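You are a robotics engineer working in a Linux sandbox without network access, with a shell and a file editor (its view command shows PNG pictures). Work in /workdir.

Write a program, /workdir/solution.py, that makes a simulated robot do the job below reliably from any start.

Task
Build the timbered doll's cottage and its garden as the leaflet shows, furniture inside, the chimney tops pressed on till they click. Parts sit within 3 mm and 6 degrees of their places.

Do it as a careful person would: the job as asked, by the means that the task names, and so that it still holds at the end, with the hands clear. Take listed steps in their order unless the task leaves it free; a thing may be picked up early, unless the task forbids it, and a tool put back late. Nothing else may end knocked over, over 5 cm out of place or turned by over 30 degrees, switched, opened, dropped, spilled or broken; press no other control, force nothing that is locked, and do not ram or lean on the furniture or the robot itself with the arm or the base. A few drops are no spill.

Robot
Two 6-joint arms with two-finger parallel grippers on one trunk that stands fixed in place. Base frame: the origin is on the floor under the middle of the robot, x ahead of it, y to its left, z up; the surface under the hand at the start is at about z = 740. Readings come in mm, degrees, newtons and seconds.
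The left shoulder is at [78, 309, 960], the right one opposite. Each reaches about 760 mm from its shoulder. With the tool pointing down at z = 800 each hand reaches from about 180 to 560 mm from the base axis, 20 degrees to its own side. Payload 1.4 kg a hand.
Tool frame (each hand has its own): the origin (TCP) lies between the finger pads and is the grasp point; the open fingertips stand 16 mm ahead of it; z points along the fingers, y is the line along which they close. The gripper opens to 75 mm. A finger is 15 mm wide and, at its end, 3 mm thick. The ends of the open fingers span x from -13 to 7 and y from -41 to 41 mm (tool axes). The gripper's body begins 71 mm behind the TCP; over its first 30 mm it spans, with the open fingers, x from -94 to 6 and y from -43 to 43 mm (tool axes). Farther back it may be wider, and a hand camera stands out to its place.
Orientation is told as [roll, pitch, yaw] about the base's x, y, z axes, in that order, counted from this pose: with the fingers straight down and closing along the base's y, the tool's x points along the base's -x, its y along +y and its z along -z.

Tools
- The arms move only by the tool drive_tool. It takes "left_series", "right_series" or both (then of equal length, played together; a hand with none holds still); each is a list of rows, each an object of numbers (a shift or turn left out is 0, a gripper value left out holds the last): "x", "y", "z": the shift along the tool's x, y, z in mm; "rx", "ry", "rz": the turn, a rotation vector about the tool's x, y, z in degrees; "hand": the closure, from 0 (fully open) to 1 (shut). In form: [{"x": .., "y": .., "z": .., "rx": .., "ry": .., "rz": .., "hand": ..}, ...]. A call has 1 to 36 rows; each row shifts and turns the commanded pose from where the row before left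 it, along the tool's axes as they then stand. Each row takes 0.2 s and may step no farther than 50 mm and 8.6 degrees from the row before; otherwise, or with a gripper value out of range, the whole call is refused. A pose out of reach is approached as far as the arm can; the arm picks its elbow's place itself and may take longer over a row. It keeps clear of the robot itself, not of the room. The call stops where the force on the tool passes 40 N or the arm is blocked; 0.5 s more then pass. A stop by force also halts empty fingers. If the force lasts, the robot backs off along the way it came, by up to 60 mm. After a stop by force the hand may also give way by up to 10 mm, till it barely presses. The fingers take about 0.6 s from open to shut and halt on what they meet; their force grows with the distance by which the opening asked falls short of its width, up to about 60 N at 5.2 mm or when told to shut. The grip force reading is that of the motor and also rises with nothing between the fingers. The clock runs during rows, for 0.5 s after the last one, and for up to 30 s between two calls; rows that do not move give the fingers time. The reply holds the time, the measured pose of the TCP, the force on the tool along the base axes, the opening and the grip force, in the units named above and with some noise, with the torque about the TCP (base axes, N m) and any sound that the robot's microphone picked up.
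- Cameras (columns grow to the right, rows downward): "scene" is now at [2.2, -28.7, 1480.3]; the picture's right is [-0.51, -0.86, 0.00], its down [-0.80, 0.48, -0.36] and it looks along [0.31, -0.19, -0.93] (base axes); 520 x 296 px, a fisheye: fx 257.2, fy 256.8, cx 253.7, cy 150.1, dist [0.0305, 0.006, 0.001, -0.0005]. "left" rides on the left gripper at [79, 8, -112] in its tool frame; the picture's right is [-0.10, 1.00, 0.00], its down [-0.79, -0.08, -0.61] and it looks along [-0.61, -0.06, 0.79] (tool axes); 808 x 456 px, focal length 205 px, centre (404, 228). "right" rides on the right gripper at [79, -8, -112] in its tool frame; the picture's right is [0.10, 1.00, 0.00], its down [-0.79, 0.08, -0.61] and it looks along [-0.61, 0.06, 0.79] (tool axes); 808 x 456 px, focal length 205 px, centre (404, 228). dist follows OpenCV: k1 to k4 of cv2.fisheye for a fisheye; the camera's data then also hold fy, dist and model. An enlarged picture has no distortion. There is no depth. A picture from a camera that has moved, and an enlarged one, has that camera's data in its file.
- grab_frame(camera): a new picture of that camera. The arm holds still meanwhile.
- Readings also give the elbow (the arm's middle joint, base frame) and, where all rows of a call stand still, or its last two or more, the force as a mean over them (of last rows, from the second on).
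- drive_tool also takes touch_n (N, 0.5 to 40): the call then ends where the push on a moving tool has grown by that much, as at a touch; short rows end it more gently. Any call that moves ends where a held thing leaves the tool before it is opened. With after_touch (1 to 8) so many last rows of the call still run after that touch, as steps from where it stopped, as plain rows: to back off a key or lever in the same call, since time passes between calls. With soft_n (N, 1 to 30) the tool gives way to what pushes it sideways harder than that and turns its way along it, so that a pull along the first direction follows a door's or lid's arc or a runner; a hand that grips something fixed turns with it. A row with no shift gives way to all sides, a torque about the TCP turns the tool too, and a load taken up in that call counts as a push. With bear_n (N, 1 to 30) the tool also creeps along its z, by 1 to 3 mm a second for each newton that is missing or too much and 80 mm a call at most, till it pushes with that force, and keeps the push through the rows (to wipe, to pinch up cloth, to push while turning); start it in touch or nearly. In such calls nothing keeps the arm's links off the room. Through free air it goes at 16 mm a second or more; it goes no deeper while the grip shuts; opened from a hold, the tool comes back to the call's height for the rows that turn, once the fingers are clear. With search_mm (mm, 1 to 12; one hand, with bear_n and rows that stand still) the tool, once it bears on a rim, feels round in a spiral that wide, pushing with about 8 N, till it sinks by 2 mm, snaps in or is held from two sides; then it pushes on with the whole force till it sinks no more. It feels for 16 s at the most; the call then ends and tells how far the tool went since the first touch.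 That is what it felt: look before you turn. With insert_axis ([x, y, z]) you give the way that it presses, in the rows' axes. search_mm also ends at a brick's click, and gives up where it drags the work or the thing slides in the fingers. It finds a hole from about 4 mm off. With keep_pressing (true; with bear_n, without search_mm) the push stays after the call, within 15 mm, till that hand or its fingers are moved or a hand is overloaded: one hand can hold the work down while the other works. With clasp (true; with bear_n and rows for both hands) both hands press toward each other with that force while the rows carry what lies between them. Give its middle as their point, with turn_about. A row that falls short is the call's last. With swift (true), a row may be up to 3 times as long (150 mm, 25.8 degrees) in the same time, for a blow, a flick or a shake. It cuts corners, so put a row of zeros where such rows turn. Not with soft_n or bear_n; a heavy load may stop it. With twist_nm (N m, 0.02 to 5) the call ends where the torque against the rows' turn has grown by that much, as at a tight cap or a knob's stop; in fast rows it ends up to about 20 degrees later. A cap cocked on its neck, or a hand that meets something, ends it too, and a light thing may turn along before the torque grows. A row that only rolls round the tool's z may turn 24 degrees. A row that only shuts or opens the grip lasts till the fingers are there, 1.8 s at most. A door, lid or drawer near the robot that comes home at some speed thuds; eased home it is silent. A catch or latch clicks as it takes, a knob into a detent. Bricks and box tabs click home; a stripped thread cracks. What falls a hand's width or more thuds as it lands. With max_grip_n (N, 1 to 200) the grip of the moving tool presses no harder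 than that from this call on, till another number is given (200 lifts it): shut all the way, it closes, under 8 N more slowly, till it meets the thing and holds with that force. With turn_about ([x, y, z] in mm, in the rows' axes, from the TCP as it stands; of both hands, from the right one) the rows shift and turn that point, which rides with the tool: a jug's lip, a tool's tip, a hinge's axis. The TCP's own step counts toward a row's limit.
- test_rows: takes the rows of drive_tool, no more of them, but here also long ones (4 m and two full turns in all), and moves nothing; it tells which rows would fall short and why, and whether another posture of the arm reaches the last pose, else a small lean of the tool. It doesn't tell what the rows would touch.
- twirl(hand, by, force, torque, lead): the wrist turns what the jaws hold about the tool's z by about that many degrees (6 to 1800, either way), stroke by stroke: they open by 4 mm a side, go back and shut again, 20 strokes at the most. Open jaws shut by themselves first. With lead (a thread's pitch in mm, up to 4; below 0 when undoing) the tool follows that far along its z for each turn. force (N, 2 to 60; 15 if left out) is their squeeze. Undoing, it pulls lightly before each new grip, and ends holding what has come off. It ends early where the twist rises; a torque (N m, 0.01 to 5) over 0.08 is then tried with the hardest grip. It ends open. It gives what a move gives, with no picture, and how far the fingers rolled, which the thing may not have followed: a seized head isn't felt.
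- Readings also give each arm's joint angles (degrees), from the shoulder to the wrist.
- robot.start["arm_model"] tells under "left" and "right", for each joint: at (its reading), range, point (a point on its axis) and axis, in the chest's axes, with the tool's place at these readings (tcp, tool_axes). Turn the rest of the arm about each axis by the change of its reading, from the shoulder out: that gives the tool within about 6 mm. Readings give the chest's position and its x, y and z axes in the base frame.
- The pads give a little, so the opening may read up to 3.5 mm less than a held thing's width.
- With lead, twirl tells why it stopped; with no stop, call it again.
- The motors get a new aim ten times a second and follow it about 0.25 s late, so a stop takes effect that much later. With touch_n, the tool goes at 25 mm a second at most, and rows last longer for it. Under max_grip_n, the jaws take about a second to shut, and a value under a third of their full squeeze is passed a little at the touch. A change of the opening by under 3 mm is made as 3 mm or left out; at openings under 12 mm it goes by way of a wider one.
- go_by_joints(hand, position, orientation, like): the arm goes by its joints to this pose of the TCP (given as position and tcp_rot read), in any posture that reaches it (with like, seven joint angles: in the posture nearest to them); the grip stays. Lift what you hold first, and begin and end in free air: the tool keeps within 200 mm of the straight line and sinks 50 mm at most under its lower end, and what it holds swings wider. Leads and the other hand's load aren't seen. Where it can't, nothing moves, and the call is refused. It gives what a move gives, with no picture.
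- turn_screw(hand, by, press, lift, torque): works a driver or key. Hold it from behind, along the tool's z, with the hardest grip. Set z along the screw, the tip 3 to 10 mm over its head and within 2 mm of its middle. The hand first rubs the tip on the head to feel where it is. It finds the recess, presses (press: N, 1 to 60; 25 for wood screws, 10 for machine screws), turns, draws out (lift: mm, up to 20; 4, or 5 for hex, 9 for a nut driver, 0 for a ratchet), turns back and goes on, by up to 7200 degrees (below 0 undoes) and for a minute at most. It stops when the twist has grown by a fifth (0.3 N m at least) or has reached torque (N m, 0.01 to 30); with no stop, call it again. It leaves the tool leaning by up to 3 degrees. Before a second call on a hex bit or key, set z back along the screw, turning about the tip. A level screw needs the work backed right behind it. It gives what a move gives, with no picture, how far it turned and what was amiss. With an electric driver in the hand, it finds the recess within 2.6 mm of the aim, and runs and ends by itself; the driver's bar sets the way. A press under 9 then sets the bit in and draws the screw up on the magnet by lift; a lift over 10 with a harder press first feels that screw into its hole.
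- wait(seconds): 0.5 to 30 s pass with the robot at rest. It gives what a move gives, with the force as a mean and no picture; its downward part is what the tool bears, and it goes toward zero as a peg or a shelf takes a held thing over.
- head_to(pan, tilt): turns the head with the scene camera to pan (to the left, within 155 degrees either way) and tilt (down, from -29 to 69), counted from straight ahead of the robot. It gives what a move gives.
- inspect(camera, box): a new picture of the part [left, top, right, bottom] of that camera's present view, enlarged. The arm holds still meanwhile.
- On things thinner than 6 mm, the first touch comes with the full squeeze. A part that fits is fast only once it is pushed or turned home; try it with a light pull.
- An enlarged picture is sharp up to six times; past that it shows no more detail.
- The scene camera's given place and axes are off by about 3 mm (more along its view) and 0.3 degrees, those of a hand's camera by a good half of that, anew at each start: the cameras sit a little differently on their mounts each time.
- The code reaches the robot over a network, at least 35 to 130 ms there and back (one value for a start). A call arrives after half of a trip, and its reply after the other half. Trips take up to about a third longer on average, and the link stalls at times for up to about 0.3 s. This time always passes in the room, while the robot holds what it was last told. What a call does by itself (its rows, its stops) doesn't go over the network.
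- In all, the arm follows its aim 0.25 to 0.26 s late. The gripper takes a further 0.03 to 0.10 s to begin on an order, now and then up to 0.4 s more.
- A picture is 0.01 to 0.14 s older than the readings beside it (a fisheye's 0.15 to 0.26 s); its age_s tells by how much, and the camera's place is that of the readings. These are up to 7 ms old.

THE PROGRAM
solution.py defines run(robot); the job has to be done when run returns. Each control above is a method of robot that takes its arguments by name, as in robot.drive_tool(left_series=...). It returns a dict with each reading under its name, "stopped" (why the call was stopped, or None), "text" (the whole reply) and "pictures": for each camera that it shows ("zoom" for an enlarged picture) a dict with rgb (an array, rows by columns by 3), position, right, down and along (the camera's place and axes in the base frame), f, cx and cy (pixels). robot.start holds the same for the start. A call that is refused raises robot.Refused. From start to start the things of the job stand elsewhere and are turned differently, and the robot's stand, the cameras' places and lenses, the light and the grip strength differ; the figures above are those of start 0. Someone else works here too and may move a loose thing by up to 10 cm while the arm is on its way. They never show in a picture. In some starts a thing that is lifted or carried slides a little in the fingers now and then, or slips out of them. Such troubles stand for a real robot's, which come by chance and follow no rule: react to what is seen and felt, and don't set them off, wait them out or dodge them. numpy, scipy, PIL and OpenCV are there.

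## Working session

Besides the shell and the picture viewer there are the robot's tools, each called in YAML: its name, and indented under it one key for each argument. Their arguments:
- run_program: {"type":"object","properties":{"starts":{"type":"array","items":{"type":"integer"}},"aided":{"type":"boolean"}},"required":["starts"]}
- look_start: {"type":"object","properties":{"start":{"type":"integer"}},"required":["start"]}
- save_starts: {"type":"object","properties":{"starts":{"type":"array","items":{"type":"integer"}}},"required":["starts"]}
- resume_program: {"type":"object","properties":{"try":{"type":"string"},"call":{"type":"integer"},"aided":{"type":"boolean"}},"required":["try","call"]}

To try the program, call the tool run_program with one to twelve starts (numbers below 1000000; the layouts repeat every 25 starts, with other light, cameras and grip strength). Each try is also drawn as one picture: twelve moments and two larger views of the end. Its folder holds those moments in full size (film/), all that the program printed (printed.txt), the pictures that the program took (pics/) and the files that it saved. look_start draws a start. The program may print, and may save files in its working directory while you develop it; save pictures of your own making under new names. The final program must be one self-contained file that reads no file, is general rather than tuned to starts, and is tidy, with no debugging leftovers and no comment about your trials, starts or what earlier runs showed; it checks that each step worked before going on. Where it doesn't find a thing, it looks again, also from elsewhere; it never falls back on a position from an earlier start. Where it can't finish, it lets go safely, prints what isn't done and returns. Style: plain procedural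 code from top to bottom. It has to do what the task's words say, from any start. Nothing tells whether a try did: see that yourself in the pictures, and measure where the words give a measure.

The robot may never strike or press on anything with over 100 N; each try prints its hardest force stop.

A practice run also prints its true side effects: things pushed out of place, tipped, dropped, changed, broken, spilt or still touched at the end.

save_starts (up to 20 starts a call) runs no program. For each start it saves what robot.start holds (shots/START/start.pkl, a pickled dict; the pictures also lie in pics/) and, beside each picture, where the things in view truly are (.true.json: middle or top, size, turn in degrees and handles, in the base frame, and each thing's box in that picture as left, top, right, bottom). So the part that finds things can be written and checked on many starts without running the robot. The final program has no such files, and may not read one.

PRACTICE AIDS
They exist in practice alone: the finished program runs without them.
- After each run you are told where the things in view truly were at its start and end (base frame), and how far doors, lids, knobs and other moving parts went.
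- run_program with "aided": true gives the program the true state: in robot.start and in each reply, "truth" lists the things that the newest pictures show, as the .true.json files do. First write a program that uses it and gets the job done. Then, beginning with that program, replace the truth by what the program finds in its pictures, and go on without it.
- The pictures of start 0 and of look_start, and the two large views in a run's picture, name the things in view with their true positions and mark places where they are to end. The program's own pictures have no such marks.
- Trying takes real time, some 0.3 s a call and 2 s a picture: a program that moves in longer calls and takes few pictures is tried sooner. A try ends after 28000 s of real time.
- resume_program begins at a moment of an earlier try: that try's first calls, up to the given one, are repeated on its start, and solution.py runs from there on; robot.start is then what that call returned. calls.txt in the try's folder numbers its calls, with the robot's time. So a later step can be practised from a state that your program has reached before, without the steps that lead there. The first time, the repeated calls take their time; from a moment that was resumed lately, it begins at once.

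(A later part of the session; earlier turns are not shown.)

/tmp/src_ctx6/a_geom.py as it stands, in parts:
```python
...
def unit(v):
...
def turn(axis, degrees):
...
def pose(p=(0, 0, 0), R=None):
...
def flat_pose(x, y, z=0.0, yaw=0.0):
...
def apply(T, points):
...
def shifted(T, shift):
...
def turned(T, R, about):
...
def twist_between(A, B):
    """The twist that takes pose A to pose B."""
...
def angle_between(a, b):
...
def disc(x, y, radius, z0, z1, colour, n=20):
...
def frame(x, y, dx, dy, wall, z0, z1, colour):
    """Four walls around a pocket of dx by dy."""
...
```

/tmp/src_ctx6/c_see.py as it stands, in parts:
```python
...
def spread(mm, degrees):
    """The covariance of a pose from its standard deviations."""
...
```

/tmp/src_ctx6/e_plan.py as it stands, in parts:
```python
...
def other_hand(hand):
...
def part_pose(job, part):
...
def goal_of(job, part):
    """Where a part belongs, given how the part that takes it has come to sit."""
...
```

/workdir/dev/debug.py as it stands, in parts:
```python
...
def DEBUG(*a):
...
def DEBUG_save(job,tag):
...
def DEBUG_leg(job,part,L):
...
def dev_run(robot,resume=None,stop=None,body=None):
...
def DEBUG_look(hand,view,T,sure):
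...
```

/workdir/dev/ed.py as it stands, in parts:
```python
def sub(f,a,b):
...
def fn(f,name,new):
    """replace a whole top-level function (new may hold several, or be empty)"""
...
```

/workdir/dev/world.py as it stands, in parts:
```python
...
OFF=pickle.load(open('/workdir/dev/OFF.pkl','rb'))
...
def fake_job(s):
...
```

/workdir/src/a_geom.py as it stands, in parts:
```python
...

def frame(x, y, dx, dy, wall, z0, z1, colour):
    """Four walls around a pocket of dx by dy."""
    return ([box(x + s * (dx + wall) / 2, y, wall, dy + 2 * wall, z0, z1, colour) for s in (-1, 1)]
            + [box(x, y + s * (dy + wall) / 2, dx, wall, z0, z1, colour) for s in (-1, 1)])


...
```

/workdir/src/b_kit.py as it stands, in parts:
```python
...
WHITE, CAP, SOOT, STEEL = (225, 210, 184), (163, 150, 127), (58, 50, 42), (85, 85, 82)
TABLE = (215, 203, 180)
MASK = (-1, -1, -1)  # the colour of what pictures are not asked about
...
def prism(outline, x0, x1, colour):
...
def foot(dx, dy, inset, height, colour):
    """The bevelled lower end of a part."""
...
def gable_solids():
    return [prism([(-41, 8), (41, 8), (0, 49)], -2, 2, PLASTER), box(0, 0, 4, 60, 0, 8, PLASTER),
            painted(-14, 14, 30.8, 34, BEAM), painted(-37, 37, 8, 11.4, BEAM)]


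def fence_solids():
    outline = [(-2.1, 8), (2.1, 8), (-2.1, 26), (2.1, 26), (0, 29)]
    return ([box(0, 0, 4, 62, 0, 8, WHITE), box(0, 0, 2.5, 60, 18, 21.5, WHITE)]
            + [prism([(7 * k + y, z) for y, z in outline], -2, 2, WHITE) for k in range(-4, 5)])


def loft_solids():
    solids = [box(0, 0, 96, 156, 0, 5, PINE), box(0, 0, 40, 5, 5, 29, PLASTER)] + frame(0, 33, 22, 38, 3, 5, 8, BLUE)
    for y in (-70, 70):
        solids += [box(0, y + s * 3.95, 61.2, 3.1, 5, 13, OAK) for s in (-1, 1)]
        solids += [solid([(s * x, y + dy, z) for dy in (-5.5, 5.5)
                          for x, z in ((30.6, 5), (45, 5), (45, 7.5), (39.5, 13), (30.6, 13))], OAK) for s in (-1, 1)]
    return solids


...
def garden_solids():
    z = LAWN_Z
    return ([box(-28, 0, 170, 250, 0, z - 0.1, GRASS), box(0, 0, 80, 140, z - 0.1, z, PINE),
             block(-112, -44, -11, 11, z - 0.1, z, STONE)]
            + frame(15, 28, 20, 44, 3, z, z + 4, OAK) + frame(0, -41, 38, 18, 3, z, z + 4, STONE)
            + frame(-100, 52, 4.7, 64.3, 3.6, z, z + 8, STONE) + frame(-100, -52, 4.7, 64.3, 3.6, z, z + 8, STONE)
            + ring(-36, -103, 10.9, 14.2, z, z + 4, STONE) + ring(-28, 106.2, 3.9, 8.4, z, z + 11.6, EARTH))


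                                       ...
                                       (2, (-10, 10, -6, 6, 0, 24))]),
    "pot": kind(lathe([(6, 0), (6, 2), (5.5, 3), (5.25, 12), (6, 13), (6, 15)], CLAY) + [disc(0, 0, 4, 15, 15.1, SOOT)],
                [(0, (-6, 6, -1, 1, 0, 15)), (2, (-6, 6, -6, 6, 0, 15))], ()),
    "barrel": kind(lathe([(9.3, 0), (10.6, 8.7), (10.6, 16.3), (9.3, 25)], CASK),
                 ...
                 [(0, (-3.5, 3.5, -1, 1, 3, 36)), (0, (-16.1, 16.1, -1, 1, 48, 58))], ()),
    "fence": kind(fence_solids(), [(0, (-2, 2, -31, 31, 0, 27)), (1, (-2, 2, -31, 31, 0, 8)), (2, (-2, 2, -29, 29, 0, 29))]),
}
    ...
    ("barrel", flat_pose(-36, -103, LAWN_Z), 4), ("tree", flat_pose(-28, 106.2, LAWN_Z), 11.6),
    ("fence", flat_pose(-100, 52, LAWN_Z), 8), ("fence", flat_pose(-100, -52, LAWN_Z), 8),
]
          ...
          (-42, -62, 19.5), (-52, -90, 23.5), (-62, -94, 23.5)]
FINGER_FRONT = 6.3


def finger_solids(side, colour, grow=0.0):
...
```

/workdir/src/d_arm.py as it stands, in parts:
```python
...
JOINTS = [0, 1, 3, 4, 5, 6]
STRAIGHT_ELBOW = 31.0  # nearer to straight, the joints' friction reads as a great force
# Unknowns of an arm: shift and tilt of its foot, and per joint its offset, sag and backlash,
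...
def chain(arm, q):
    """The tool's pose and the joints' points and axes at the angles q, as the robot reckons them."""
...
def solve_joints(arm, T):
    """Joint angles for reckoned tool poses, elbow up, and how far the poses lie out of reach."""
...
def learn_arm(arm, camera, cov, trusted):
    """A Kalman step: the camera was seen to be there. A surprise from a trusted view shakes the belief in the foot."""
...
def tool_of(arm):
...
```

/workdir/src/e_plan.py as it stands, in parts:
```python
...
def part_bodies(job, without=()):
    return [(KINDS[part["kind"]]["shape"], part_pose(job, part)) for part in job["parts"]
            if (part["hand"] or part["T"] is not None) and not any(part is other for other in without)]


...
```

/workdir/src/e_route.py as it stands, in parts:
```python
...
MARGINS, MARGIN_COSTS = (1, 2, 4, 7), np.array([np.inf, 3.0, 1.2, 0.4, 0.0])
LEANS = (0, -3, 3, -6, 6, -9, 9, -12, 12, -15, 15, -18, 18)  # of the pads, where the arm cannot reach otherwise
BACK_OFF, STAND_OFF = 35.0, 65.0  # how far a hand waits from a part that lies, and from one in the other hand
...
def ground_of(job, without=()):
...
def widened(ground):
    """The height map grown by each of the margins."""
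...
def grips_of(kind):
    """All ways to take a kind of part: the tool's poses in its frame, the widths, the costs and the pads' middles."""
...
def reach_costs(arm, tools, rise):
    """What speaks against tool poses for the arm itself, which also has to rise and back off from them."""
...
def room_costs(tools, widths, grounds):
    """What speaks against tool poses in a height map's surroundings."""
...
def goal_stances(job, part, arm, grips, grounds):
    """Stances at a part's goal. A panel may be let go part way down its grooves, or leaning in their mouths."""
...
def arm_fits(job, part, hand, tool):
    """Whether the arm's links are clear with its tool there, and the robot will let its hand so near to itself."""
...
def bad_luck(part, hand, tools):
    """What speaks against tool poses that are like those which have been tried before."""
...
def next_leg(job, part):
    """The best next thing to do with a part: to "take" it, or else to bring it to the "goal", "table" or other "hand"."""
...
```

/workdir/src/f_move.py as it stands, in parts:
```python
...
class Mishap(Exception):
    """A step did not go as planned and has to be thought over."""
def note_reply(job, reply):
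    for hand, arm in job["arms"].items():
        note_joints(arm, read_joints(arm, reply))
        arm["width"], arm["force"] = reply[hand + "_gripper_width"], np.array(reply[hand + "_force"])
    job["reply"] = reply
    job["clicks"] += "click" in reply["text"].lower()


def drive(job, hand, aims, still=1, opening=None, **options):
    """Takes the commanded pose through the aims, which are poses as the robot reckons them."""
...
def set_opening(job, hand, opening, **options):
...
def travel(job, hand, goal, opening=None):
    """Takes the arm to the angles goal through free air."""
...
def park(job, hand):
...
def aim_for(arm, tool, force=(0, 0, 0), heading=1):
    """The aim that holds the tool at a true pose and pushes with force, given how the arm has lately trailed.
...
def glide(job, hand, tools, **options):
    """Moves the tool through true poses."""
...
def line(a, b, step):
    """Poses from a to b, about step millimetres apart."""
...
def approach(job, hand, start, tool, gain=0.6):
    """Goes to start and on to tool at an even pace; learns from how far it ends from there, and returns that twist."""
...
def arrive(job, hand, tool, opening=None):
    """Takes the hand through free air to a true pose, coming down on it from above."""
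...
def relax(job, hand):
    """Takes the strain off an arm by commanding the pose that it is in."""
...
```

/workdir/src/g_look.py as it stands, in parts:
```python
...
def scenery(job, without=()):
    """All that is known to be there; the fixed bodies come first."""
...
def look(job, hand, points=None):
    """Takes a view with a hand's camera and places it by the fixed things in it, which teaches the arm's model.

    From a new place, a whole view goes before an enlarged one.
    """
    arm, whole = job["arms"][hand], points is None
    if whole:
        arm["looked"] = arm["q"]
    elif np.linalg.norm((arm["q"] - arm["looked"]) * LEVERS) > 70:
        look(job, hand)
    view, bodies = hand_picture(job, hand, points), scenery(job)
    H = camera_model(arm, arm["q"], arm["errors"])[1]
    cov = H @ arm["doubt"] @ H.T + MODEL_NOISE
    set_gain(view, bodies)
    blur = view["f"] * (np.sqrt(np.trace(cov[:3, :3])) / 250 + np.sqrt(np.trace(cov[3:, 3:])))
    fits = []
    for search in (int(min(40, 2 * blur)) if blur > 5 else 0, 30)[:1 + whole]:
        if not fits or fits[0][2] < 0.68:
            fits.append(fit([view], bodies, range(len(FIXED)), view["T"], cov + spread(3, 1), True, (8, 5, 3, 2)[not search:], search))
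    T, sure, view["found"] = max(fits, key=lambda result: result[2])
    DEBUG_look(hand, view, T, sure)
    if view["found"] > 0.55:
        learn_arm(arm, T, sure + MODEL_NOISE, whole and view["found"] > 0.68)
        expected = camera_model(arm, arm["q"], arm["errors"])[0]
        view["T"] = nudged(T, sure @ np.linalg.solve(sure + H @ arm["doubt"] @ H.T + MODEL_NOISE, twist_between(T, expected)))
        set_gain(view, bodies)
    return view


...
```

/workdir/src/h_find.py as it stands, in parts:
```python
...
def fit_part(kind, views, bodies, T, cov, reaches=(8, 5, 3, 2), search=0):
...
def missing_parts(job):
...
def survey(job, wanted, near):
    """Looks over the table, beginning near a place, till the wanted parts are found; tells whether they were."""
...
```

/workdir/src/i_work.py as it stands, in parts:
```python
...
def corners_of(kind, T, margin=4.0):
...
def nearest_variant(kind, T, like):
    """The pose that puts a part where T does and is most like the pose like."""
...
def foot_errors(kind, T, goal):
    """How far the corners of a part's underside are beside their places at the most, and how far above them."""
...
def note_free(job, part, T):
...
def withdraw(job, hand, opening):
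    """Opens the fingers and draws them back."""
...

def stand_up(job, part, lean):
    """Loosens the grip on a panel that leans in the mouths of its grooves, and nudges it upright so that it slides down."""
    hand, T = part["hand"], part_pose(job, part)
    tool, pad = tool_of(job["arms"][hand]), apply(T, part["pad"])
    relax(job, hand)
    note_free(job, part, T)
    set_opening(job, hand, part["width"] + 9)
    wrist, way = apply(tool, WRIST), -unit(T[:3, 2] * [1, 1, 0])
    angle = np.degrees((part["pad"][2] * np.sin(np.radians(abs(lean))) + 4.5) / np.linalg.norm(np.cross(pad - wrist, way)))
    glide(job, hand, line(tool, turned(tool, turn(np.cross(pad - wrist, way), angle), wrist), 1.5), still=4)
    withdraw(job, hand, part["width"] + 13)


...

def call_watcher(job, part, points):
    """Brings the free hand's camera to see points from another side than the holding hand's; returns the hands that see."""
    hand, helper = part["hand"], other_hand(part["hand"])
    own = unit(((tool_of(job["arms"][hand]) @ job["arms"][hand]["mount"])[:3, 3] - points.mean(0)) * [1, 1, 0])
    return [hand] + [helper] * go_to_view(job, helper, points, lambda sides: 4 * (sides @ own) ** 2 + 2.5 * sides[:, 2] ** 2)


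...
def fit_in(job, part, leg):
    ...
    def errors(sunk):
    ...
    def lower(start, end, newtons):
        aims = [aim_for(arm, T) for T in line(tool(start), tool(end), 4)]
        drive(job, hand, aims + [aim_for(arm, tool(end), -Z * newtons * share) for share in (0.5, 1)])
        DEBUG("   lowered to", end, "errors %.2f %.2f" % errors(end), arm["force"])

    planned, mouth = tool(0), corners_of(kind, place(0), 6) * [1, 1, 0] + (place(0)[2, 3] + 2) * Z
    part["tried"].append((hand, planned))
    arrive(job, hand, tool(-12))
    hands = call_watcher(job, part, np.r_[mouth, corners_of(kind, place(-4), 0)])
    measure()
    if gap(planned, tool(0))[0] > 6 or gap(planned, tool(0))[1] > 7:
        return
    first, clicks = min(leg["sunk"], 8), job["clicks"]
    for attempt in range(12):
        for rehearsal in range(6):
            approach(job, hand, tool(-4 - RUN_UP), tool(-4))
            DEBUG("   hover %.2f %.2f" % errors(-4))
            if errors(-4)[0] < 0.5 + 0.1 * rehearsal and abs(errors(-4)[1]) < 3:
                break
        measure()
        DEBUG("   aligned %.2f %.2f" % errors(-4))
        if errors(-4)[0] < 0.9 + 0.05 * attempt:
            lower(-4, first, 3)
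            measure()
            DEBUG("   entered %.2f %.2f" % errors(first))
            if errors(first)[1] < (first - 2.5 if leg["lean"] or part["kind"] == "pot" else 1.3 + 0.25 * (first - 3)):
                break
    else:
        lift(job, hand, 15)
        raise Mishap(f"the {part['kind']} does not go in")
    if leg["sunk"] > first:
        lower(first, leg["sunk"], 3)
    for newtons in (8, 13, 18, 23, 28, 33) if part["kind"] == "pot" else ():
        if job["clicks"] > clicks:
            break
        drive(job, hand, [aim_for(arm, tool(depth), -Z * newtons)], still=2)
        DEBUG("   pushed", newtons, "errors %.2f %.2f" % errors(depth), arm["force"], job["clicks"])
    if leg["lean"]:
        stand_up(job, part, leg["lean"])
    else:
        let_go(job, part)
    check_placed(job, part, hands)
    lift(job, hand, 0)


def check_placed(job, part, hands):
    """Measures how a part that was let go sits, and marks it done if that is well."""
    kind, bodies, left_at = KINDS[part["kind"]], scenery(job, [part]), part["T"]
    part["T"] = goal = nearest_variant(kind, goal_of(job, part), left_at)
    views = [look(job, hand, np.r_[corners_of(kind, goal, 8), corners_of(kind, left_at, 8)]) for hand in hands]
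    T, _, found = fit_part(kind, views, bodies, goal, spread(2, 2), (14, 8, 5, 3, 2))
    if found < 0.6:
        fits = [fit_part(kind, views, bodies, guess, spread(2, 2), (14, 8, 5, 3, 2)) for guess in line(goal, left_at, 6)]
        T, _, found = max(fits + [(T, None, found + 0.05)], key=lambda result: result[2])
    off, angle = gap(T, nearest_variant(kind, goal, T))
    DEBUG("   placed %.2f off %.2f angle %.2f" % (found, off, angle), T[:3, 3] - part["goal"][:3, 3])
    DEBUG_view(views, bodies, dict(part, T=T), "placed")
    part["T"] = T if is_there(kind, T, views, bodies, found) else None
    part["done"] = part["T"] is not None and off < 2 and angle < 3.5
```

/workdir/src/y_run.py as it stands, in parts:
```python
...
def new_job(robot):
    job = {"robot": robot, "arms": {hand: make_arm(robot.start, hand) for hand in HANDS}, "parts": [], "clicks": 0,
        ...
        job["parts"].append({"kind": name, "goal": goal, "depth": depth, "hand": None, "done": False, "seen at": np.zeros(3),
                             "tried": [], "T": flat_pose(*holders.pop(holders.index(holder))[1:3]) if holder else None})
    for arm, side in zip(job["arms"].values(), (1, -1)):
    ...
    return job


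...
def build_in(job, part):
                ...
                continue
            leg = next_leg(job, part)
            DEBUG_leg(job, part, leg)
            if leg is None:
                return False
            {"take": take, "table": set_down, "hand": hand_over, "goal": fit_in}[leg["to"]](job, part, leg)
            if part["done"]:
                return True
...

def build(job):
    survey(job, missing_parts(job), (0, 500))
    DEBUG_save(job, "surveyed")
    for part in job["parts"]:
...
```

```bash
cd /workdir && cat > dev/t.py <<'E'
from ed import *
sub('a_geom','''def frame(x, y, dx, dy, wall, z0, z1, colour):
    """Four walls around a pocket of dx by dy."""
    return ([box(x + s * (dx + wall) / 2, y, wall, dy + 2 * wall, z0, z1, colour) for s in (-1, 1)]
            + [box(x, y + s * (dy + wall) / 2, dx, wall, z0, z1, colour) for s in (-1, 1)])''','''def frame(x, y, dx, dy, side, end, z0, z1, colour):
    """Walls at the sides and ends of a pocket of dx by dy."""
    return ([box(x + s * (dx + side) / 2, y, side, dy + 2 * end, z0, z1, colour) for s in (-1, 1)]
            + [box(x, y + s * (dy + end) / 2, dx, end, z0, z1, colour) for s in (-1, 1)])''')
sub('b_kit','frame(0, 33, 22, 38, 3, 5, 8, BLUE)','frame(0, 33, 22, 38, 3, 3, 5, 8, BLUE)')
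sub('b_kit','''            + frame(15, 28, 20, 44, 3, z, z + 4, OAK) + frame(0, -41, 38, 18, 3, z, z + 4, STONE)
            + frame(-100, 52, 4.7, 64.3, 3.6, z, z + 8, STONE) + frame(-100, -52, 4.7, 64.3, 3.6, z, z + 8, STONE)''','''            + frame(15, 28, 20, 44, 3, 3, z, z + 4, OAK) + frame(0, -41, 38, 18, 3, 3, z, z + 4, STONE)
            + [wall for y in (-52.1, 52.1) for wall in frame(-100, y, 4.6, 63.5, 3.7, 4.25, z, z + 7.9, STONE)]''')
fn('b_kit','fence_solids','''def fence_solids():
    outline = [(-2.05, 10), (2.05, 10), (-2.05, 25.8), (2.05, 25.8), (0, 28.8)]
    return ([box(0, 0, 4, 62, 1, 10, WHITE), foot(4, 62, 0.6, 1, WHITE), box(0, 0, 3, 60, 18.8, 21.3, WHITE)]
            + [prism([(7.03 * k + y, z) for y, z in outline], -2, 2, WHITE) for k in range(-4, 5)])''')
sub('b_kit','box(0, 0, 4, 60, 0, 8, PLASTER),\n','box(0, 0, 4, 60, 1, 8, PLASTER), foot(4, 60, 0.6, 1, PLASTER),\n')
sub('b_kit','(1, (-2, 2, -31, 31, 0, 8)), (2, (-2, 2, -29, 29, 0, 29))','(1, (-2, 2, -31, 31, 1, 10)), (2, (-2, 2, -29, 29, 0, 28.8))')
sub('b_kit','''("fence", flat_pose(-100, 52, LAWN_Z), 8), ("fence", flat_pose(-100, -52, LAWN_Z), 8)''','''("fence", flat_pose(-100, 52.1, LAWN_Z), 8), ("fence", flat_pose(-100, -52.1, LAWN_Z), 8)''')
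sub('b_kit','''(6, 13), (6, 15)], CLAY) + [disc(0, 0, 4, 15, 15.1, SOOT)],''','''(6, 13), (6, 15)], CLAY)
                + [disc(0, 0, 4, 15, 15.1, SOOT), disc(0, 0, 3.05, -0.05, 0, HOLLOW)],''')
sub('b_kit','TABLE = (215, 203, 180)','TABLE, HOLLOW = (215, 203, 180), (110, 65, 42)')
sub('d_arm','STRAIGHT_ELBOW = 31.0  # nearer to straight, the joints\' friction reads as a great force','STRAIGHT_ELBOW = 38.0  # nearer to straight, the arm no longer follows its commands well')
sub('f_move','''job["clicks"] += "click" in reply["text"].lower()''','''job["clicks"] += any(sound in reply["text"].lower() for sound in ("click", "snap"))''')
sub('e_plan','''    return [(KINDS[part["kind"]]["shape"], part_pose(job, part)) for part in job["parts"]
''','''    """The parts that are known to be somewhere; those that are built in come first."""
    return [(KINDS[part["kind"]]["shape"], part_pose(job, part)) for part in sorted(job["parts"], key=lambda part: not part["done"])
''')
sub('g_look','''    T, sure, view["found"] = max(fits, key=lambda result: result[2])
    DEBUG_look(hand, view, T, sure)
    if view["found"] > 0.55:
        learn_arm(arm, T, sure + MODEL_NOISE, whole and view["found"] > 0.68)
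''','''    T, sure, view["found"] = max(fits, key=lambda result: result[2])
    trusted, built = whole, sum(part["done"] for part in job["parts"])
    if view["found"] <= 0.55 and built and not whole:
        retry = fit([view], bodies, range(len(FIXED) + built), view["T"], cov + spread(2, 0.2), True, (8, 5, 3, 2), 30)
        trusted, (T, sure, view["found"]) = True, max(fits + [retry], key=lambda result: result[2])
    DEBUG_look(hand, view, T, sure)
    if view["found"] > 0.55:
        learn_arm(arm, T, sure + MODEL_NOISE, trusted and view["found"] > 0.68)
''')
sub('g_look','places it by the fixed things in it, which','places it by the fixed or built-in things in it, which')
E
cat dev/ed.py; python3 dev/t.py; grep -n "frame(" src/*.py | head; grep -h "heard" runs/034_start*/log.txt | sed 's/.*heard/heard/' | sort | uniq -c
```

```text
def sub(f,a,b):
    f='/workdir/src/'+f;s=open(f).read();assert s.count(a)==1,(f,s.count(a),a);open(f,'w').write(s.replace(a,b))
def fn(f,name,new):
    """replace a whole top-level function (new may hold several, or be empty)"""
    import re
    f='/workdir/src/'+f;s=open(f).read();a=s.index('\ndef %s('%name)+1;m=re.search(r'\n\n\n(?=\S)',s[a:]);b=a+m.end() if m else len(s)
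    new=new.strip('\n');open(f,'w').write(s[:a]+(new+('\n\n\n' if m else '\n') if new else '')+s[b:])
src/a_geom.py:136:def frame(x, y, dx, dy, wall, z0, z1, colour):
src/b_kit.py:64:    solids = [box(0, 0, 96, 156, 0, 5, PINE), box(0, 0, 40, 5, 5, 29, PLASTER)] + frame(0, 33, 22, 38, 3, 5, 8, BLUE)
src/b_kit.py:101:            + frame(15, 28, 20, 44, 3, z, z + 4, OAK) + frame(0, -41, 38, 18, 3, z, z + 4, STONE)
src/b_kit.py:102:            + frame(-100, 52, 4.7, 64.3, 3.6, z, z + 8, STONE) + frame(-100, -52, 4.7, 64.3, 3.6, z, z + 8, STONE)
src/g_look.py:37:        return make_view(job["robot"].grab_frame(camera=hand)["pictures"][hand], T)
src/g_look.py:99:    job["overview"] = wide = robot.grab_frame(camera="scene")["pictures"]["scene"]
      1 heard: snap', 'stops so far: 1', 'stopped in row 3 (left hand): the arm was blocked; the commanded pose is now the measured one']
      1 heard: snap', 'stops so far: 2', 'stopped in row 3 (right hand): the arm was blocked; the commanded pose is now the measured one']
      1 heard: snap']Traceback (most recent call last):
  File "/workdir/dev/t.py", line 2, in <module>
    sub('a_geom','''def frame(x, y, dx, dy, wall, z0, z1, colour):
    ~~~^^^^^^^^^^^^^^^^^^^^^^^^^^^^^^^^^^^^^^^^^^^^^^^^^^^^^^^^^^^
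        """Four walls around a pocket of dx by dy."""
        ^^^^^^^^^^^^^^^^^^^^^^^^^^^^^^^^^^^^^^^^^^^^^
    ...<3 lines>...
        return ([box(x + s * (dx + side) / 2, y, side, dy + 2 * end, z0, z1, colour) for s in (-1, 1)]
        ^^^^^^^^^^^^^^^^^^^^^^^^^^^^^^^^^^^^^^^^^^^^^^^^^^^^^^^^^^^^^^^^^^^^^^^^^^^^^^^^^^^^^^^^^^^^^^
                + [box(x, y + s * (dy + end) / 2, dx, end, z0, z1, colour) for s in (-1, 1)])''')
                ^^^^^^^^^^^^^^^^^^^^^^^^^^^^^^^^^^^^^^^^^^^^^^^^^^^^^^^^^^^^^^^^^^^^^^^^^^^^^^^^^
  File "/workdir/dev/ed.py", line 2, in sub
    f='/workdir/src/'+f;s=open(f).read();assert s.count(a)==1,(f,s.count(a),a);open(f,'w').write(s.replace(a,b))
                          ~~~~^^^
FileNotFoundError: [Errno 2] No such file or directory: '/workdir/src/a_geom'
```

```bash
cd /workdir && sed -i "s#f='/workdir/src/'+f;#f='/workdir/src/'+f.removesuffix('.py')+'.py';#" dev/ed.py && python3 dev/t.py && cat > dev/t.py <<'E'
from ed import *
sub('e_route','''LEANS = (0, -3, 3, -6, 6, -9, 9, -12, 12, -15, 15, -18, 18)  # of the pads, where the arm cannot reach otherwise''',
'''LEANS = sorted(range(-27, 28, 3), key=abs)  # of the pads, where the arm cannot reach otherwise''')
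fn('i_work','stand_up','''
def stand_up(job, part, lean, hands):
    """Loosens the grip on a panel that leans in the mouths of its grooves, and nudges it upright so that it slides down."""
    hand, kind, T = part["hand"], KINDS[part["kind"]], part_pose(job, part)
    tool, pad, goal = tool_of(job["arms"][hand]), apply(T, part["pad"]), nearest_variant(kind, part["goal"], T)
    wrist, slack = apply(tool, WRIST), 4 + 10 * np.tan(np.radians(abs(lean) + 8))
    axis = np.cross(pad - wrist, -unit(T[:3, 2] * [1, 1, 0]))
    relax(job, hand)
    note_free(job, part, T)
    set_opening(job, hand, part["width"] + 2 * slack)
    last = tool
    for further in (-1, 2, 5, 8):
        angle = np.degrees((part["pad"][2] * np.sin(np.radians(abs(lean))) + slack + further) / np.linalg.norm(axis))
        nudge = turned(tool, turn(axis, angle), wrist)
        glide(job, hand, line(last, nudge, 1.5), still=4)
        views, last = [look(job, watcher, corners_of(kind, goal, 8)) for watcher in hands], nudge
        seen, _, found = fit_part(kind, views, scenery(job, [part]), goal, spread(1, 1), (5, 3, 2))
        DEBUG("   nudged", further, "found %.2f" % found, gap(seen, goal))
        if found > 0.55 and gap(seen, goal)[0] < 2:
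            break
    withdraw(job, hand, part["width"] + 2 * slack + 3)
''')
sub('i_work','''        stand_up(job, part, leg["lean"])
''','''        stand_up(job, part, leg["lean"], hands)
''')
sub('i_work','''    first, clicks = min(leg["sunk"], 8), job["clicks"]
''','''    first, loose = min(leg["sunk"], 8), leg["lean"] or part["kind"] == "pot"
''')
sub('i_work','''            lower(-4, first, 3)
''','''            lower(-4, first, 1 if leg["lean"] else 3)
''')
sub('i_work','''(first - 2.5 if leg["lean"] or part["kind"] == "pot" else''','''(first - 2.5 if loose else''')
sub('i_work','''    for newtons in (8, 13, 18, 23, 28, 33) if part["kind"] == "pot" else ():
        if job["clicks"] > clicks:
            break
        drive(job, hand, [aim_for(arm, tool(depth), -Z * newtons)], still=2)
        DEBUG("   pushed", newtons, "errors %.2f %.2f" % errors(depth), arm["force"], job["clicks"])
''','')
sub('i_work','''    part["done"] = part["T"] is not None and off < 2 and angle < 3.5
''','''    part["done"] = part["T"] is not None and off < 2 and angle < 3.5 and (part["clicked"] or part["kind"] != "pot")


def needs_pressing(job, part):
    """Whether a pot stands on its peg and has yet to click."""
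    if part["kind"] != "pot" or part["hand"] or part["T"] is None:
        return False
    beside, above = foot_errors(KINDS["pot"], part["T"], goal_of(job, part))
    return beside < 2.5 and above < 6 and part["T"][2, 2] > 0.97


def pressing_pose(job, part, top):
    """The hand, and the pose of its shut fingertips, that can best press straight down on a point."""
    angles = np.stack(np.meshgrid(np.arange(0, 360, 20), np.arange(178, 135, -7), np.arange(0, 360, 20)), -1).reshape(-1, 3)
    tools = np.tile(np.eye(4), (len(angles), 1, 1))
    tools[:, :3, :3] = Rotation.from_euler("ZYZ", angles, degrees=True).as_matrix()
    weights = np.exp(-(tools[:, 2, :3] @ FINGERTIPS.T) / 0.4)
    tools[:, :3, 3] = top - np.einsum("ijk,ik->ij", tools[:, :3, :3], weights @ FINGERTIPS / weights.sum(1, keepdims=True))
    room, options = room_costs(tools, np.zeros(len(tools)), widened(ground_of(job, [part]))), []
    for hand, arm in job["arms"].items():
        cost = room + reach_costs(arm, tools, 25) + bad_luck(part, hand, tools)
        for k in np.argsort(cost)[:min(60, np.isfinite(cost).sum())]:
            give = gap(aim_for(arm, tools[k]), aim_for(arm, tools[k], -20 * Z))[0]
            options.append((cost[k] + give / 25, hand, k))
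    return next(((hand, tools[k]) for _, hand, k in sorted(options) if arm_fits(job, part, hand, tools[k])), (None, None))


def press_home(job, part):
    """Presses a pot down with shut fingertips, harder and harder, till it clicks."""
    kind, height = KINDS[part["kind"]], KINDS[part["kind"]]["shape"]["high"][:, 2].max()
    thought = apply(part["T"], height * Z)
    hand, tool = pressing_pose(job, part, thought)
    if hand is None:
        raise Mishap("no way to press on the pot")
    arm, clicks = job["arms"][hand], job["clicks"]
    part["tried"].append((hand, tool))
    arrive(job, hand, shifted(tool, 14 * Z), 0)
    hands = call_watcher(job, hand, corners_of(kind, part["T"], 12))
    views = [look(job, watcher, corners_of(kind, part["T"], 20)) for watcher in hands]
    T, _, found = fit_part(kind, views, scenery(job, [part]), part["T"], spread(1.5, 1), (14, 8, 5, 3, 2))
    part["T"] = T if found > 0.4 else part["T"]
    tool = shifted(tool, apply(part["T"], height * Z) - thought)
    for tolerance in (0.8, 1.0, 1.2, 1.5):
        error = approach(job, hand, shifted(tool, (5 + RUN_UP) * Z), shifted(tool, 5 * Z))
        DEBUG("   over the pot %.2f" % found, error[:3], "tilt %.0f" % angle_between(tool[:3, 2], -Z))
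        if np.linalg.norm(error[:2]) < tolerance:
            break
    try:
        glide(job, hand, line(shifted(tool, 5 * Z), tool, 3), still=0)
        for newtons in range(8, 36, 3):
            drive(job, hand, [aim_for(arm, tool, -Z * share) for share in (newtons - 2, newtons)], still=1)
            DEBUG("   pressed", newtons, twist_between(tool, tool_of(arm))[:3], arm["force"], job["clicks"])
            if job["clicks"] > clicks:
                break
        drive(job, hand, [aim_for(arm, tool, -Z * share) for share in range(newtons - 3, 0, -4)], still=0)
    except Mishap as mishap:
        print(f"pressing the pot: {mishap}")
    part["clicked"] = part["clicked"] or job["clicks"] > clicks
    drive(job, hand, [aim_for(arm, T, heading=-1) for T in line(tool, shifted(tool, 24 * Z), 8)])
    check_placed(job, part, hands)
''')
sub('i_work','''def call_watcher(job, part, points):''','''def call_watcher(job, hand, points):''')
sub('i_work','''    """Brings the free hand's camera to see points from another side than the holding hand's; returns the hands that see."""
    hand, helper = part["hand"], other_hand(part["hand"])
''','''    """Brings the other hand's camera to see points from another side than a hand's own; returns the hands that see."""
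    helper = other_hand(hand)
''')
sub('i_work','hands = call_watcher(job, part, np.r_','hands = call_watcher(job, hand, np.r_')
sub('b_kit','FINGER_FRONT = 6.3\n','FINGER_FRONT = 6.3\nFINGERTIPS = np.array([(x, y, 16) for x in (-5, FINGER_FRONT) for y in (-1.9, 1.9)])\n')
sub('y_run','''"tried": [], "T"''','''"tried": [], "clicked": False, "T"''')
sub('y_run','''            leg = next_leg(job, part)
            DEBUG_leg(job, part, leg)
            if leg is None:
                return False
            {"take": take, "table": set_down, "hand": hand_over, "goal": fit_in}[leg["to"]](job, part, leg)
''','''            if needs_pressing(job, part):
                press_home(job, part)
            else:
                leg = next_leg(job, part)
                DEBUG_leg(job, part, leg)
                if leg is None:
                    return False
                {"take": take, "table": set_down, "hand": hand_over, "goal": fit_in}[leg["to"]](job, part, leg)
''')
E
python3 dev/t.py
cat > dev/x2.py <<'E'
from lib import *
def probe(job):
    robot=job['robot']
    for hand in HANDS:
        arm=job['arms'][hand];side=1 if hand=='left' else -1
        start=pose((330,0*side,1000),DOWN);travel(job,hand,solve_joints(arm,start)[0],20)
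        for name,R in [('down',DOWN),('flip',turn(Z,-170*side)@DOWN),('y90',turn(Z,-90*side)@DOWN)]+[('%s t%d'%(n,t),turn(Y,t)@turn(Z,yaw*side)@DOWN) for n,yaw in (('a',-90),('b',-170),('c',0)) for t in (15,30,45)]:
            lo,hi=140,260;why=''
            for _ in range(6):
                x=(lo+hi)/2;T=pose(np.array([x,0,748])-16*R[:,2],R)
                rows=[];a=arm['aim']
                for b in (pose((330,0,900),R),T):
                    tw=twist_between(a,b);rows.append(dict(zip(("x","y","z","rx","ry","rz"),np.r_[tw[:3]@a[:3,:3],np.degrees(tw[3:]@a[:3,:3])].tolist())));a=b
                try: r=robot.test_rows(**{hand+'_series':rows})['text']
                except robot.Refused as e: r='refused '+str(e)
                bad='short' in r or 'refused' in r
                if bad: lo=x;why=r
                else: hi=x;ok=r
            DEBUG(hand,name,'tip x',hi,'q',solve_joints(arm,T)[0].round(),why[:230].replace('\n',' '))
        DEBUG(ok);park(job,hand)
def body(job):
    survey(job, missing_parts(job), (0, 500))
    DEBUG_save(job, "surveyed")
    if abs(job['kit'][0,3]-444)<20 and abs(job['kit'][1,3]+130)<20: probe(job)
E
cat > solution.py <<'E'
import sys; sys.path.insert(0,'/workdir/dev')
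from lib import *
import x2
def run(robot): dev_run(robot,body=x2.body)
E
cd dev && python3 - <<'E'
from world import *
def tilt(T): return np.degrees(np.arccos(-T[2,2]))
for s in (0,12,1,9,10,16,18,3,4,11):
    job=fake_job(s);p=job['parts'][2]
    t=time.time();L=next_leg(job,p);t=time.time()-t
    if L is None: print(s,'NONE');continue
    n=L['then'];print(s,OFF[s].round(),'%5s w%4.1f tilt %2.0f lean %3.0f -> %-5s'%(L['hand'],L['width'],tilt(L['tool']),L['lean'],n['to']),('tilt %2.0f lean %3.0f'%(tilt(n['tool']),n['lean']) if n['to']!='hand' else ' '*16),'total %.1f (%.1f %.1f) %.1fs'%(L['total'],L['cost'],L['expected'],t),L['pad'].round(),n.get('pad'))
    for h in HANDS:
        g=grips_of(KINDS['long wall']);e=goal_stances(job,p,job['arms'][h],g,widened(ground_of(job,[p])));k=(e['cost']+g['cost']).argmin()
        print('      goal',h,'%.1f+%.1f'%(e['cost'][k],g['cost'][k]),'tilt %.0f lean %.0f'%(tilt(e['tool'][k]),e['lean'][k]),g['pad'][k].round())
E
```

```text
0 [594. -80. 749.]  left w 4.0 tilt 52 lean  18 -> goal  tilt 54 lean  24 total 28.4 (4.9 14.6) 1.8s [  0. -66.  35.] None
      goal left 9.4+3.8 tilt 80 lean 12 [ 0. 61. 47.]
      goal right 11.0+2.1 tilt 62 lean -18 [ 0. 15. 52.]
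12 [594.  20. 749.]  left w 4.0 tilt 43 lean  18 -> goal  tilt 46 lean  24 total 24.7 (1.8 14.4) 0.8s [ 0. 14. 49.] None
      goal left 9.5+2.3 tilt 80 lean 12 [ 0. 20. 52.]
      goal right 9.3+2.3 tilt 80 lean -12 [ 0. 20. 52.]
1 [544.  70. 749.]  left w 4.0 tilt 21 lean   6 -> goal  tilt 23 lean -12 total 10.9 (0.8 6.8) 0.7s [ 0. -1. 49.] None
      goal left 4.1+2.2 tilt 70 lean 0 [ 0. 18. 53.]
      goal right 2.8+2.2 tilt 70 lean 0 [ 0. 18. 53.]
9 [544. -30. 749.]  left w 4.0 tilt 50 lean   6 -> goal  tilt 51 lean   9 total 12.8 (2.6 6.3) 0.7s [ 0. 29. 41.] None
      goal left 3.6+2.2 tilt 70 lean 0 [ 0. 18. 53.]
      goal right 2.5+2.2 tilt 70 lean 0 [ 0. 18. 53.]
10 [544. -80. 749.]  left w 4.0 tilt 60 lean   6 -> goal  tilt 60 lean   6 total 14.0 (3.5 6.0) 0.7s [ 0. 54. 45.] None
      goal left 4.0+2.3 tilt 80 lean 0 [ 0. 20. 52.]
      goal right 5.4+1.1 tilt 40 lean 6 [ 0. -0. 55.]
16 [544.  20. 749.]  left w 4.0 tilt 31 lean  -6 -> goal  tilt 32 lean -12 total 11.9 (1.2 7.1) 0.7s [ 0.  5. 55.] None
      goal left 3.6+2.2 tilt 70 lean 0 [ 0. 18. 53.]
      goal right 5.6+2.2 tilt 70 lean -3 [ 0. 18. 53.]
18 [ 544. -130.  749.] right w 4.0 tilt 51 lean  -9 -> goal  tilt 51 lean  -9 total 14.2 (3.3 6.0) 0.9s [ 0. 52. 49.] None
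      goal left 4.4+2.3 tilt 80 lean 0 [ 0. 20. 52.]
      goal right 5.4+0.8 tilt 22 lean 9 [ 0. -1. 49.]
3 [494.  70. 749.]  left w 4.0 tilt 20 lean   0 -> goal  tilt 20 lean   0 total 1.7 (0.8 0.7) 0.6s [ 0. -1. 49.] None
      goal left 0.7+0.8 tilt 20 lean 0 [ 0. -1. 49.]
      goal right 1.4+2.1 tilt 60 lean 0 [ 0. 15. 52.]
4 [494. -30. 749.]  left w 4.0 tilt 50 lean   0 -> goal  tilt 50 lean   0 total 5.2 (3.2 1.0) 0.7s [  0. -24.  55.] None
      goal left 1.0+2.0 tilt 50 lean 0 [ 0. 14. 52.]
      goal right 0.8+1.3 tilt 40 lean 0 [ 0.  2. 49.]
11 [494. -80. 749.]  left w 4.0 tilt 50 lean   0 -> goal  tilt 50 lean   0 total 4.7 (2.5 1.3) 0.6s [ 0. 28. 49.] None
      goal left 1.4+2.1 tilt 60 lean 0 [ 0. 15. 52.]
      goal right 0.6+0.8 tilt 20 lean 0 [ 0. -1. 49.]
```

run_program:
  starts: [14]

```text
start 14: the program ran to its end; ended at 233 s after 252 calls; force stops 0; side effects: none; picture: runs/036_start14/film.png
truly, at the start (base frame, mm): long wall panel middle [478.0, 102.0, 778.0], turned -90.0 degrees; red door panel middle [426.0, 190.0, 778.0], turned -90.0 degrees; side wall panel middle [374.0, 70.0, 778.0], turned -90.0 degrees; window panel middle [374.0, 190.0, 778.0], turned -90.0 degrees; side wall panel middle [426.0, 70.0, 778.0], turned -90.0 degrees; window panel middle [322.0, 52.0, 778.0], turned -90.0 degrees; brick fireplace middle [475.0, 228.0, 772.0], turned 139.0 degrees; stair flight middle [189.0, -15.0, 773.0], turned -170.0 degrees; loft floor middle [266.0, 251.0, 763.0], turned -178.0 degrees; gable panel middle [318.0, -345.0, 774.0], turned -90.0 degrees; gable panel middle [370.0, -345.0, 774.0], turned -90.0 degrees; attic cot middle [333.0, -442.0, 757.0], turned -73.0 degrees; slate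 roof middle [434.0, -491.0, 788.0], turned 89.0 degrees; chimney stack middle [232.0, -400.0, 764.0], turned 141.0 degrees; picket fence middle [288.0, -75.0, 763.0], turned -90.0 degrees; picket fence middle [288.0, -185.0, 763.0], turned -90.0 degrees
truly, at the end (base frame, mm): long wall panel middle [478.0, 102.0, 778.0], turned -90.0 degrees; red door panel middle [426.0, 190.0, 778.0], turned -90.0 degrees; side wall panel middle [374.0, 70.0, 778.0], turned -90.0 degrees; window panel middle [374.0, 190.0, 778.0], turned -90.0 degrees; side wall panel middle [426.0, 70.0, 778.0], turned -90.0 degrees; window panel middle [322.0, 52.0, 778.0], turned -90.0 degrees; brick fireplace middle [475.0, 228.0, 772.0], turned 139.0 degrees; stair flight middle [189.0, -15.0, 773.0], turned -170.0 degrees; loft floor middle [266.0, 251.0, 763.0], turned -178.0 degrees; gable panel middle [318.0, -345.0, 774.0], turned -90.0 degrees; gable panel middle [370.0, -345.0, 774.0], turned -90.0 degrees; attic cot middle [333.0, -442.0, 757.0], turned -73.0 degrees; slate roof middle [434.0, -491.0, 788.0], turned 89.0 degrees; chimney stack middle [232.0, -400.0, 764.0], turned 141.0 degrees; picket fence middle [288.0, -75.0, 763.0], turned -90.0 degrees; picket fence middle [288.0, -185.0, 763.0], turned -90.0 degrees
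```

```bash
cd /workdir && grep -A60 SAVED.surveyed runs/036_start14/log.txt | cut -c1-260 | sed 's/^ *[0-9]* //' | awk '{ if (NR<8 || NR%12==1) print; else print substr($0,1,70)}'
```

```text
SAVED surveyed clock 198 real 131 cpu 55
   REPLY left None ['left hand out of reach, approached as far as the arm can: row 12 (row 12: joint 4 at its end (1 is at the shoulder); short by 8.0 mm and 3.0 degrees)']
left down tip x 256.25 q [ 52.  39. 104.  37.  90.  52.] left hand would fall short: row 2 (row 2: the arm would meet the robot's body; short by 4.0 mm and 0.0 degrees; no clear posture reaches the last pose from here; it does with the tool turned by [-11
left flip tip x 260 q [  63.   33.  115.   32.   90. -107.] left hand would fall short: row 2 (row 2: the arm would meet the robot's body; short by 19.0 mm and 0.0 degrees; no clear posture reaches the last pose from here; it does with the tool turned by 
left y90 tip x 201.875 q [ 68.  38. 107.  35.  90. -22.] left hand would fall short: row 2 (row 2: the arm would meet the robot's body; short by 5.0 mm and 0.0 degrees; no clear posture reaches the last pose from here; it does with the tool turned by [-1.
left a t15 tip x 181.25 q [ 64.  42. 101.  44.  77. -27.] left hand would fall short: row 2 (row 2: the arm would meet the robot's body; short by 6.0 mm and 0.0 degrees; no clear posture reaches the last pose from here; it does with the tool turned by [-1
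left a t30 tip x 260 q [ 50.  61.  70.  70.  67. -44.] left hand would fall short: row 1, 2 (row 1: joint 4 at its end (1 is at the shoulder); short by 35.0 mm and 36.0 degrees; another posture of the arm reaches the last pose)
left a t45 tip x 260 q [ 46.  77.  45.  92.  59. -53.] left hand would
left b t15 tip x 243.125 q [  59.   37.  107.   44.   77. -112.] left 
left b t30 tip x 260 q [  51.   47.   91.   62.   67. -123.] left hand
left b t45 tip x 260 q [  46.   60.   73.   82.   59. -134.] left hand
left c t15 tip x 156.875 q [ 58.  39. 110.  39.  77.  57.] left hand w
left c t30 tip x 260 q [42. 63. 71. 69. 70. 38.] left hand would fall short: row 1 (row 1: joint 4 at its end (1 is at the shoulder); short by 70.0 mm and 23.0 degrees; another posture of the arm reaches the last pose)
left c t45 tip x 260 q [40. 80. 47. 91. 63. 31.] left hand would fall 
every row is in reach
   REPLY right None ['right hand out of reach, approached as far as th
right down tip x 141.875 q [ 67.  30. 120.  29.  90.  67.] 
right flip tip x 260 q [  63.   33.  115.   32.   90. -107.] right han
right y90 tip x 156.875 q [ 74.  35. 111.  33.  90. -16.] right hand w
right a t15 tip x 141.875 q [ 69.  39. 107.  40.  76. -21.] 
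right a t30 tip x 260 q [ 50.  61.  70.  70.  67. -44.] right hand wou
right a t45 tip x 260 q [ 46.  77.  45.  92.  59. -53.] right hand wou
right b t15 tip x 260 q [  57.   38.  104.   46.   78. -114.] right ha
right b t30 tip x 260 q [  51.   47.   91.   62.   67. -123.] right ha
right b t45 tip x 260 q [  46.   60.   73.   82.   59. -134.] right hand would fall short: row 1, 2 (row 1: joint 4 at its end (1 is at the shoulder); short by 59.0 mm and 90.0 degrees; no clear posture reaches the last pose from here)
right c t15 tip x 141.875 q [ 60.  38. 112.  37.  77.  59.] 
right c t30 tip x 260 q [43. 63. 71. 69. 70. 38.] right hand would fal
right c t45 tip x 260 q [40. 80. 47. 91. 63. 31.] right hand would fal
every row is in reach
   REPLY right None ['right hand out of reach, approached as far as th
END cpu 55 real 151
```

```bash
cd /workdir && ls runs/036_start14/film/ && python3 -c "
import cv2,glob
f=sorted(glob.glob('runs/036_start14/film/*'))
for x in f[-3:]: print(x,cv2.imread(x).shape)
"; grep -A60 SAVED.surveyed runs/036_start14/log.txt | grep -E "REPLY|y90|c t15|a t15" | cut -c1-420
```

```text
00_0s.png
01_11s.png
02_26s.png
03_43s.png
04_65s.png
05_84s.png
06_97s.png
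07_119s.png
08_142s.png
09_177s.png
10_198s.png
11_233s.png
runs/036_start14/film/09_177s.png (400, 640, 3)
runs/036_start14/film/10_198s.png (400, 640, 3)
runs/036_start14/film/11_233s.png (400, 640, 3)
 105    REPLY left None ['left hand out of reach, approached as far as the arm can: row 12 (row 12: joint 4 at its end (1 is at the shoulder); short by 8.0 mm and 3.0 degrees)']
 123 left y90 tip x 201.875 q [ 68.  38. 107.  35.  90. -22.] left hand would fall short: row 2 (row 2: the arm would meet the robot's body; short by 5.0 mm and 0.0 degrees; no clear posture reaches the last pose from here; it does with the tool turned by [-1.0, 15.0, 0.0] degrees about the 
 129 left a t15 tip x 181.25 q [ 64.  42. 101.  44.  77. -27.] left hand would fall short: row 2 (row 2: the arm would meet the robot's body; short by 6.0 mm and 0.0 degrees; no clear posture reaches the last pose from here; it does with the tool turned by [-1.0, 15.0, 0.0] degrees about the 
 165 left c t15 tip x 156.875 q [ 58.  39. 110.  39.  77.  57.] left hand would fall short: row 2 (row 2: the arm would meet the robot's body; short by 6.0 mm and 0.0 degrees; no clear posture reaches the last pose from here; it does with the tool turned by [-11.0, 10.0, 3.0] degrees about the
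 179    REPLY right None ['right hand out of reach, approached as far as the arm can: row 18 (row 18: joint 4 at its end (1 is at the shoulder); short by 18.0 mm and 1.0 degrees)']
 197 right y90 tip x 156.875 q [ 74.  35. 111.  33.  90. -16.] right hand would fall short: row 2 (row 2: the arm would meet the robot's body; short by 4.0 mm and 0.0 degrees; no clear posture reaches the last pose from here; it does with the tool turned by [-15.0, 2.0, 0.0] degrees about the
 203 right a t15 tip x 141.875 q [ 69.  39. 107.  40.  76. -21.] 
 239 right c t15 tip x 141.875 q [ 60.  38. 112.  37.  77.  59.] 
 252    REPLY right None ['right hand out of reach, approached as far as the arm can: row 6 (row 6: joint 4 at its end (1 is at the shoulder); short by 11.0 mm and 1.0 degrees)']
```

View /workdir/runs/036_start14/film.png

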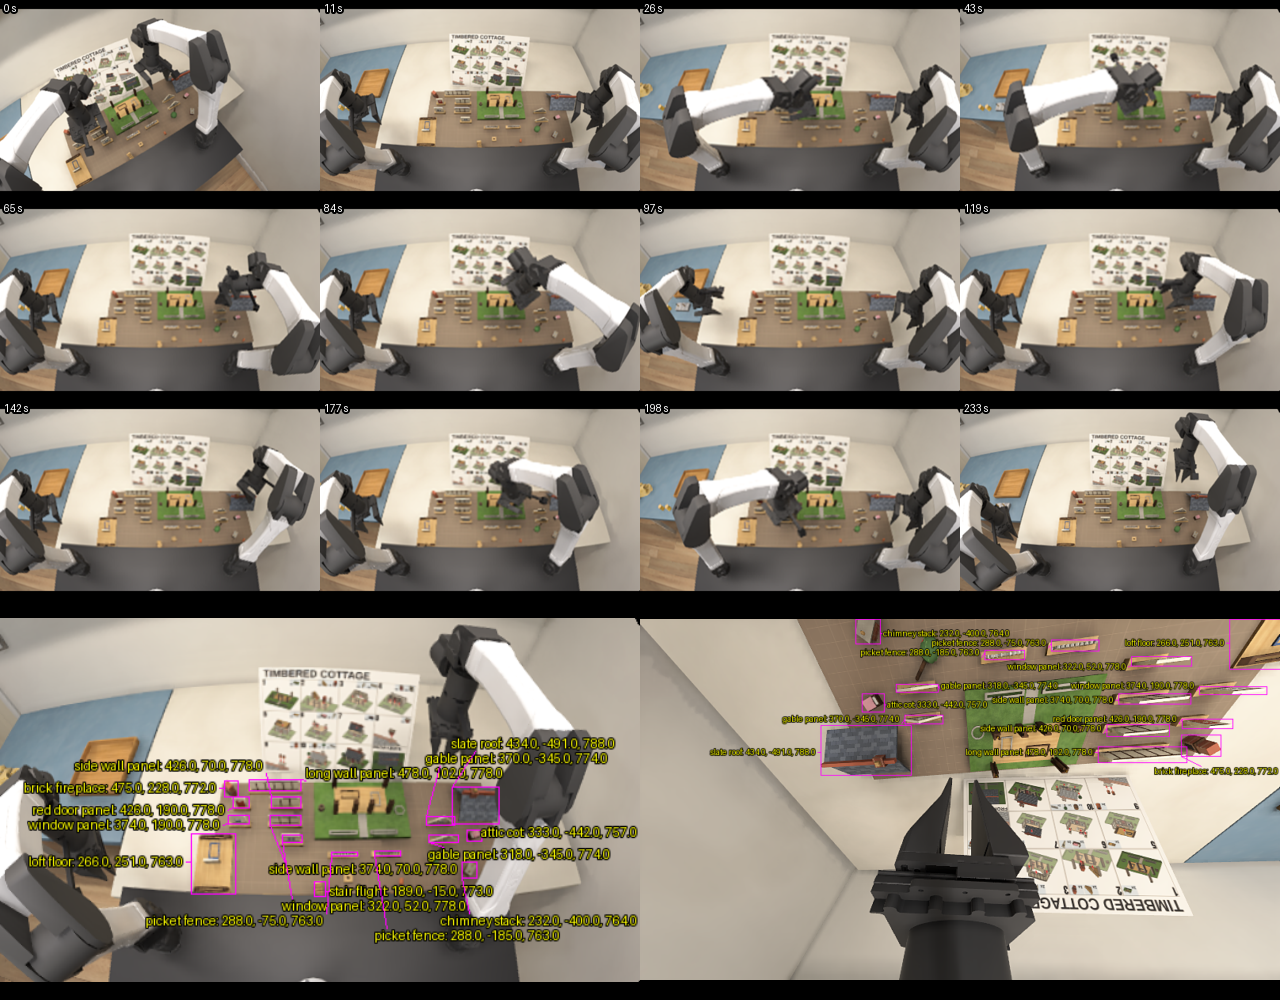

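```bash
cd /workdir && cat > dev/x2.py <<'E'
from lib import *
def row(a,b):
    tw=twist_between(a,b);return dict(zip(("x","y","z","rx","ry","rz"),np.r_[tw[:3]@a[:3,:3],np.degrees(tw[3:]@a[:3,:3])].tolist()))
def probe(job):
    robot=job['robot'];hand='left';arm=job['arms'][hand];out=[]
    travel(job,hand,solve_joints(arm,pose((330,100,900),DOWN))[0],20)
    DEBUG(gap(arm['aim'],chain(arm,arm['q'])[0]))
    def limit(R,z,y=0):
        lo,hi=120,300;why=''
        for _ in range(7):
            x=(lo+hi)/2;T=pose(np.array([x,y,z])-16*R[:,2],R)
            r=robot.test_rows(**{hand+'_series':[row(arm['aim'],pose((300,y,z+40),R)),row(pose((300,y,z+40),R),T)]})['text']
            if 'short' in r: lo=x;why=r
            else: hi=x
        out.append((R,z,y,hi,why,arm['width']))
        return '%.0f%s'%(hi,'' if 'body' in why else '*')
    for w in (20,75):
        set_opening(job,hand,w)
        for yaw,t in ((0,0),(0,8),(0,15),(0,22),(-90,0),(-90,15),(-45,15),(45,15),(90,15),(-170,0)):
            DEBUG('w',w,'yaw',yaw,'t',t,[limit(turn(Y,t)@turn(Z,yaw)@DOWN,z) for z in ((748,770,800,830,860,885) if w==20 else (748,830))])
    pickle.dump(out,open('probe.pkl','wb'))
    DEBUG({k:v for k,v in robot.start.items() if k not in('pictures','arm_model','text')}.keys(),robot.start['arm_model'].keys(),robot.start['arm_model']['left'].keys())
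E
cat > solution.py <<'E'
import sys; sys.path.insert(0,'/workdir/dev')
from lib import *
import x2
def run(robot): dev_run(robot,resume=[('036',104)],body=x2.probe)
E
ls runs/036_start14/*.pkl
```

```text
runs/036_start14/job104.pkl
runs/036_start14/job46.pkl
```

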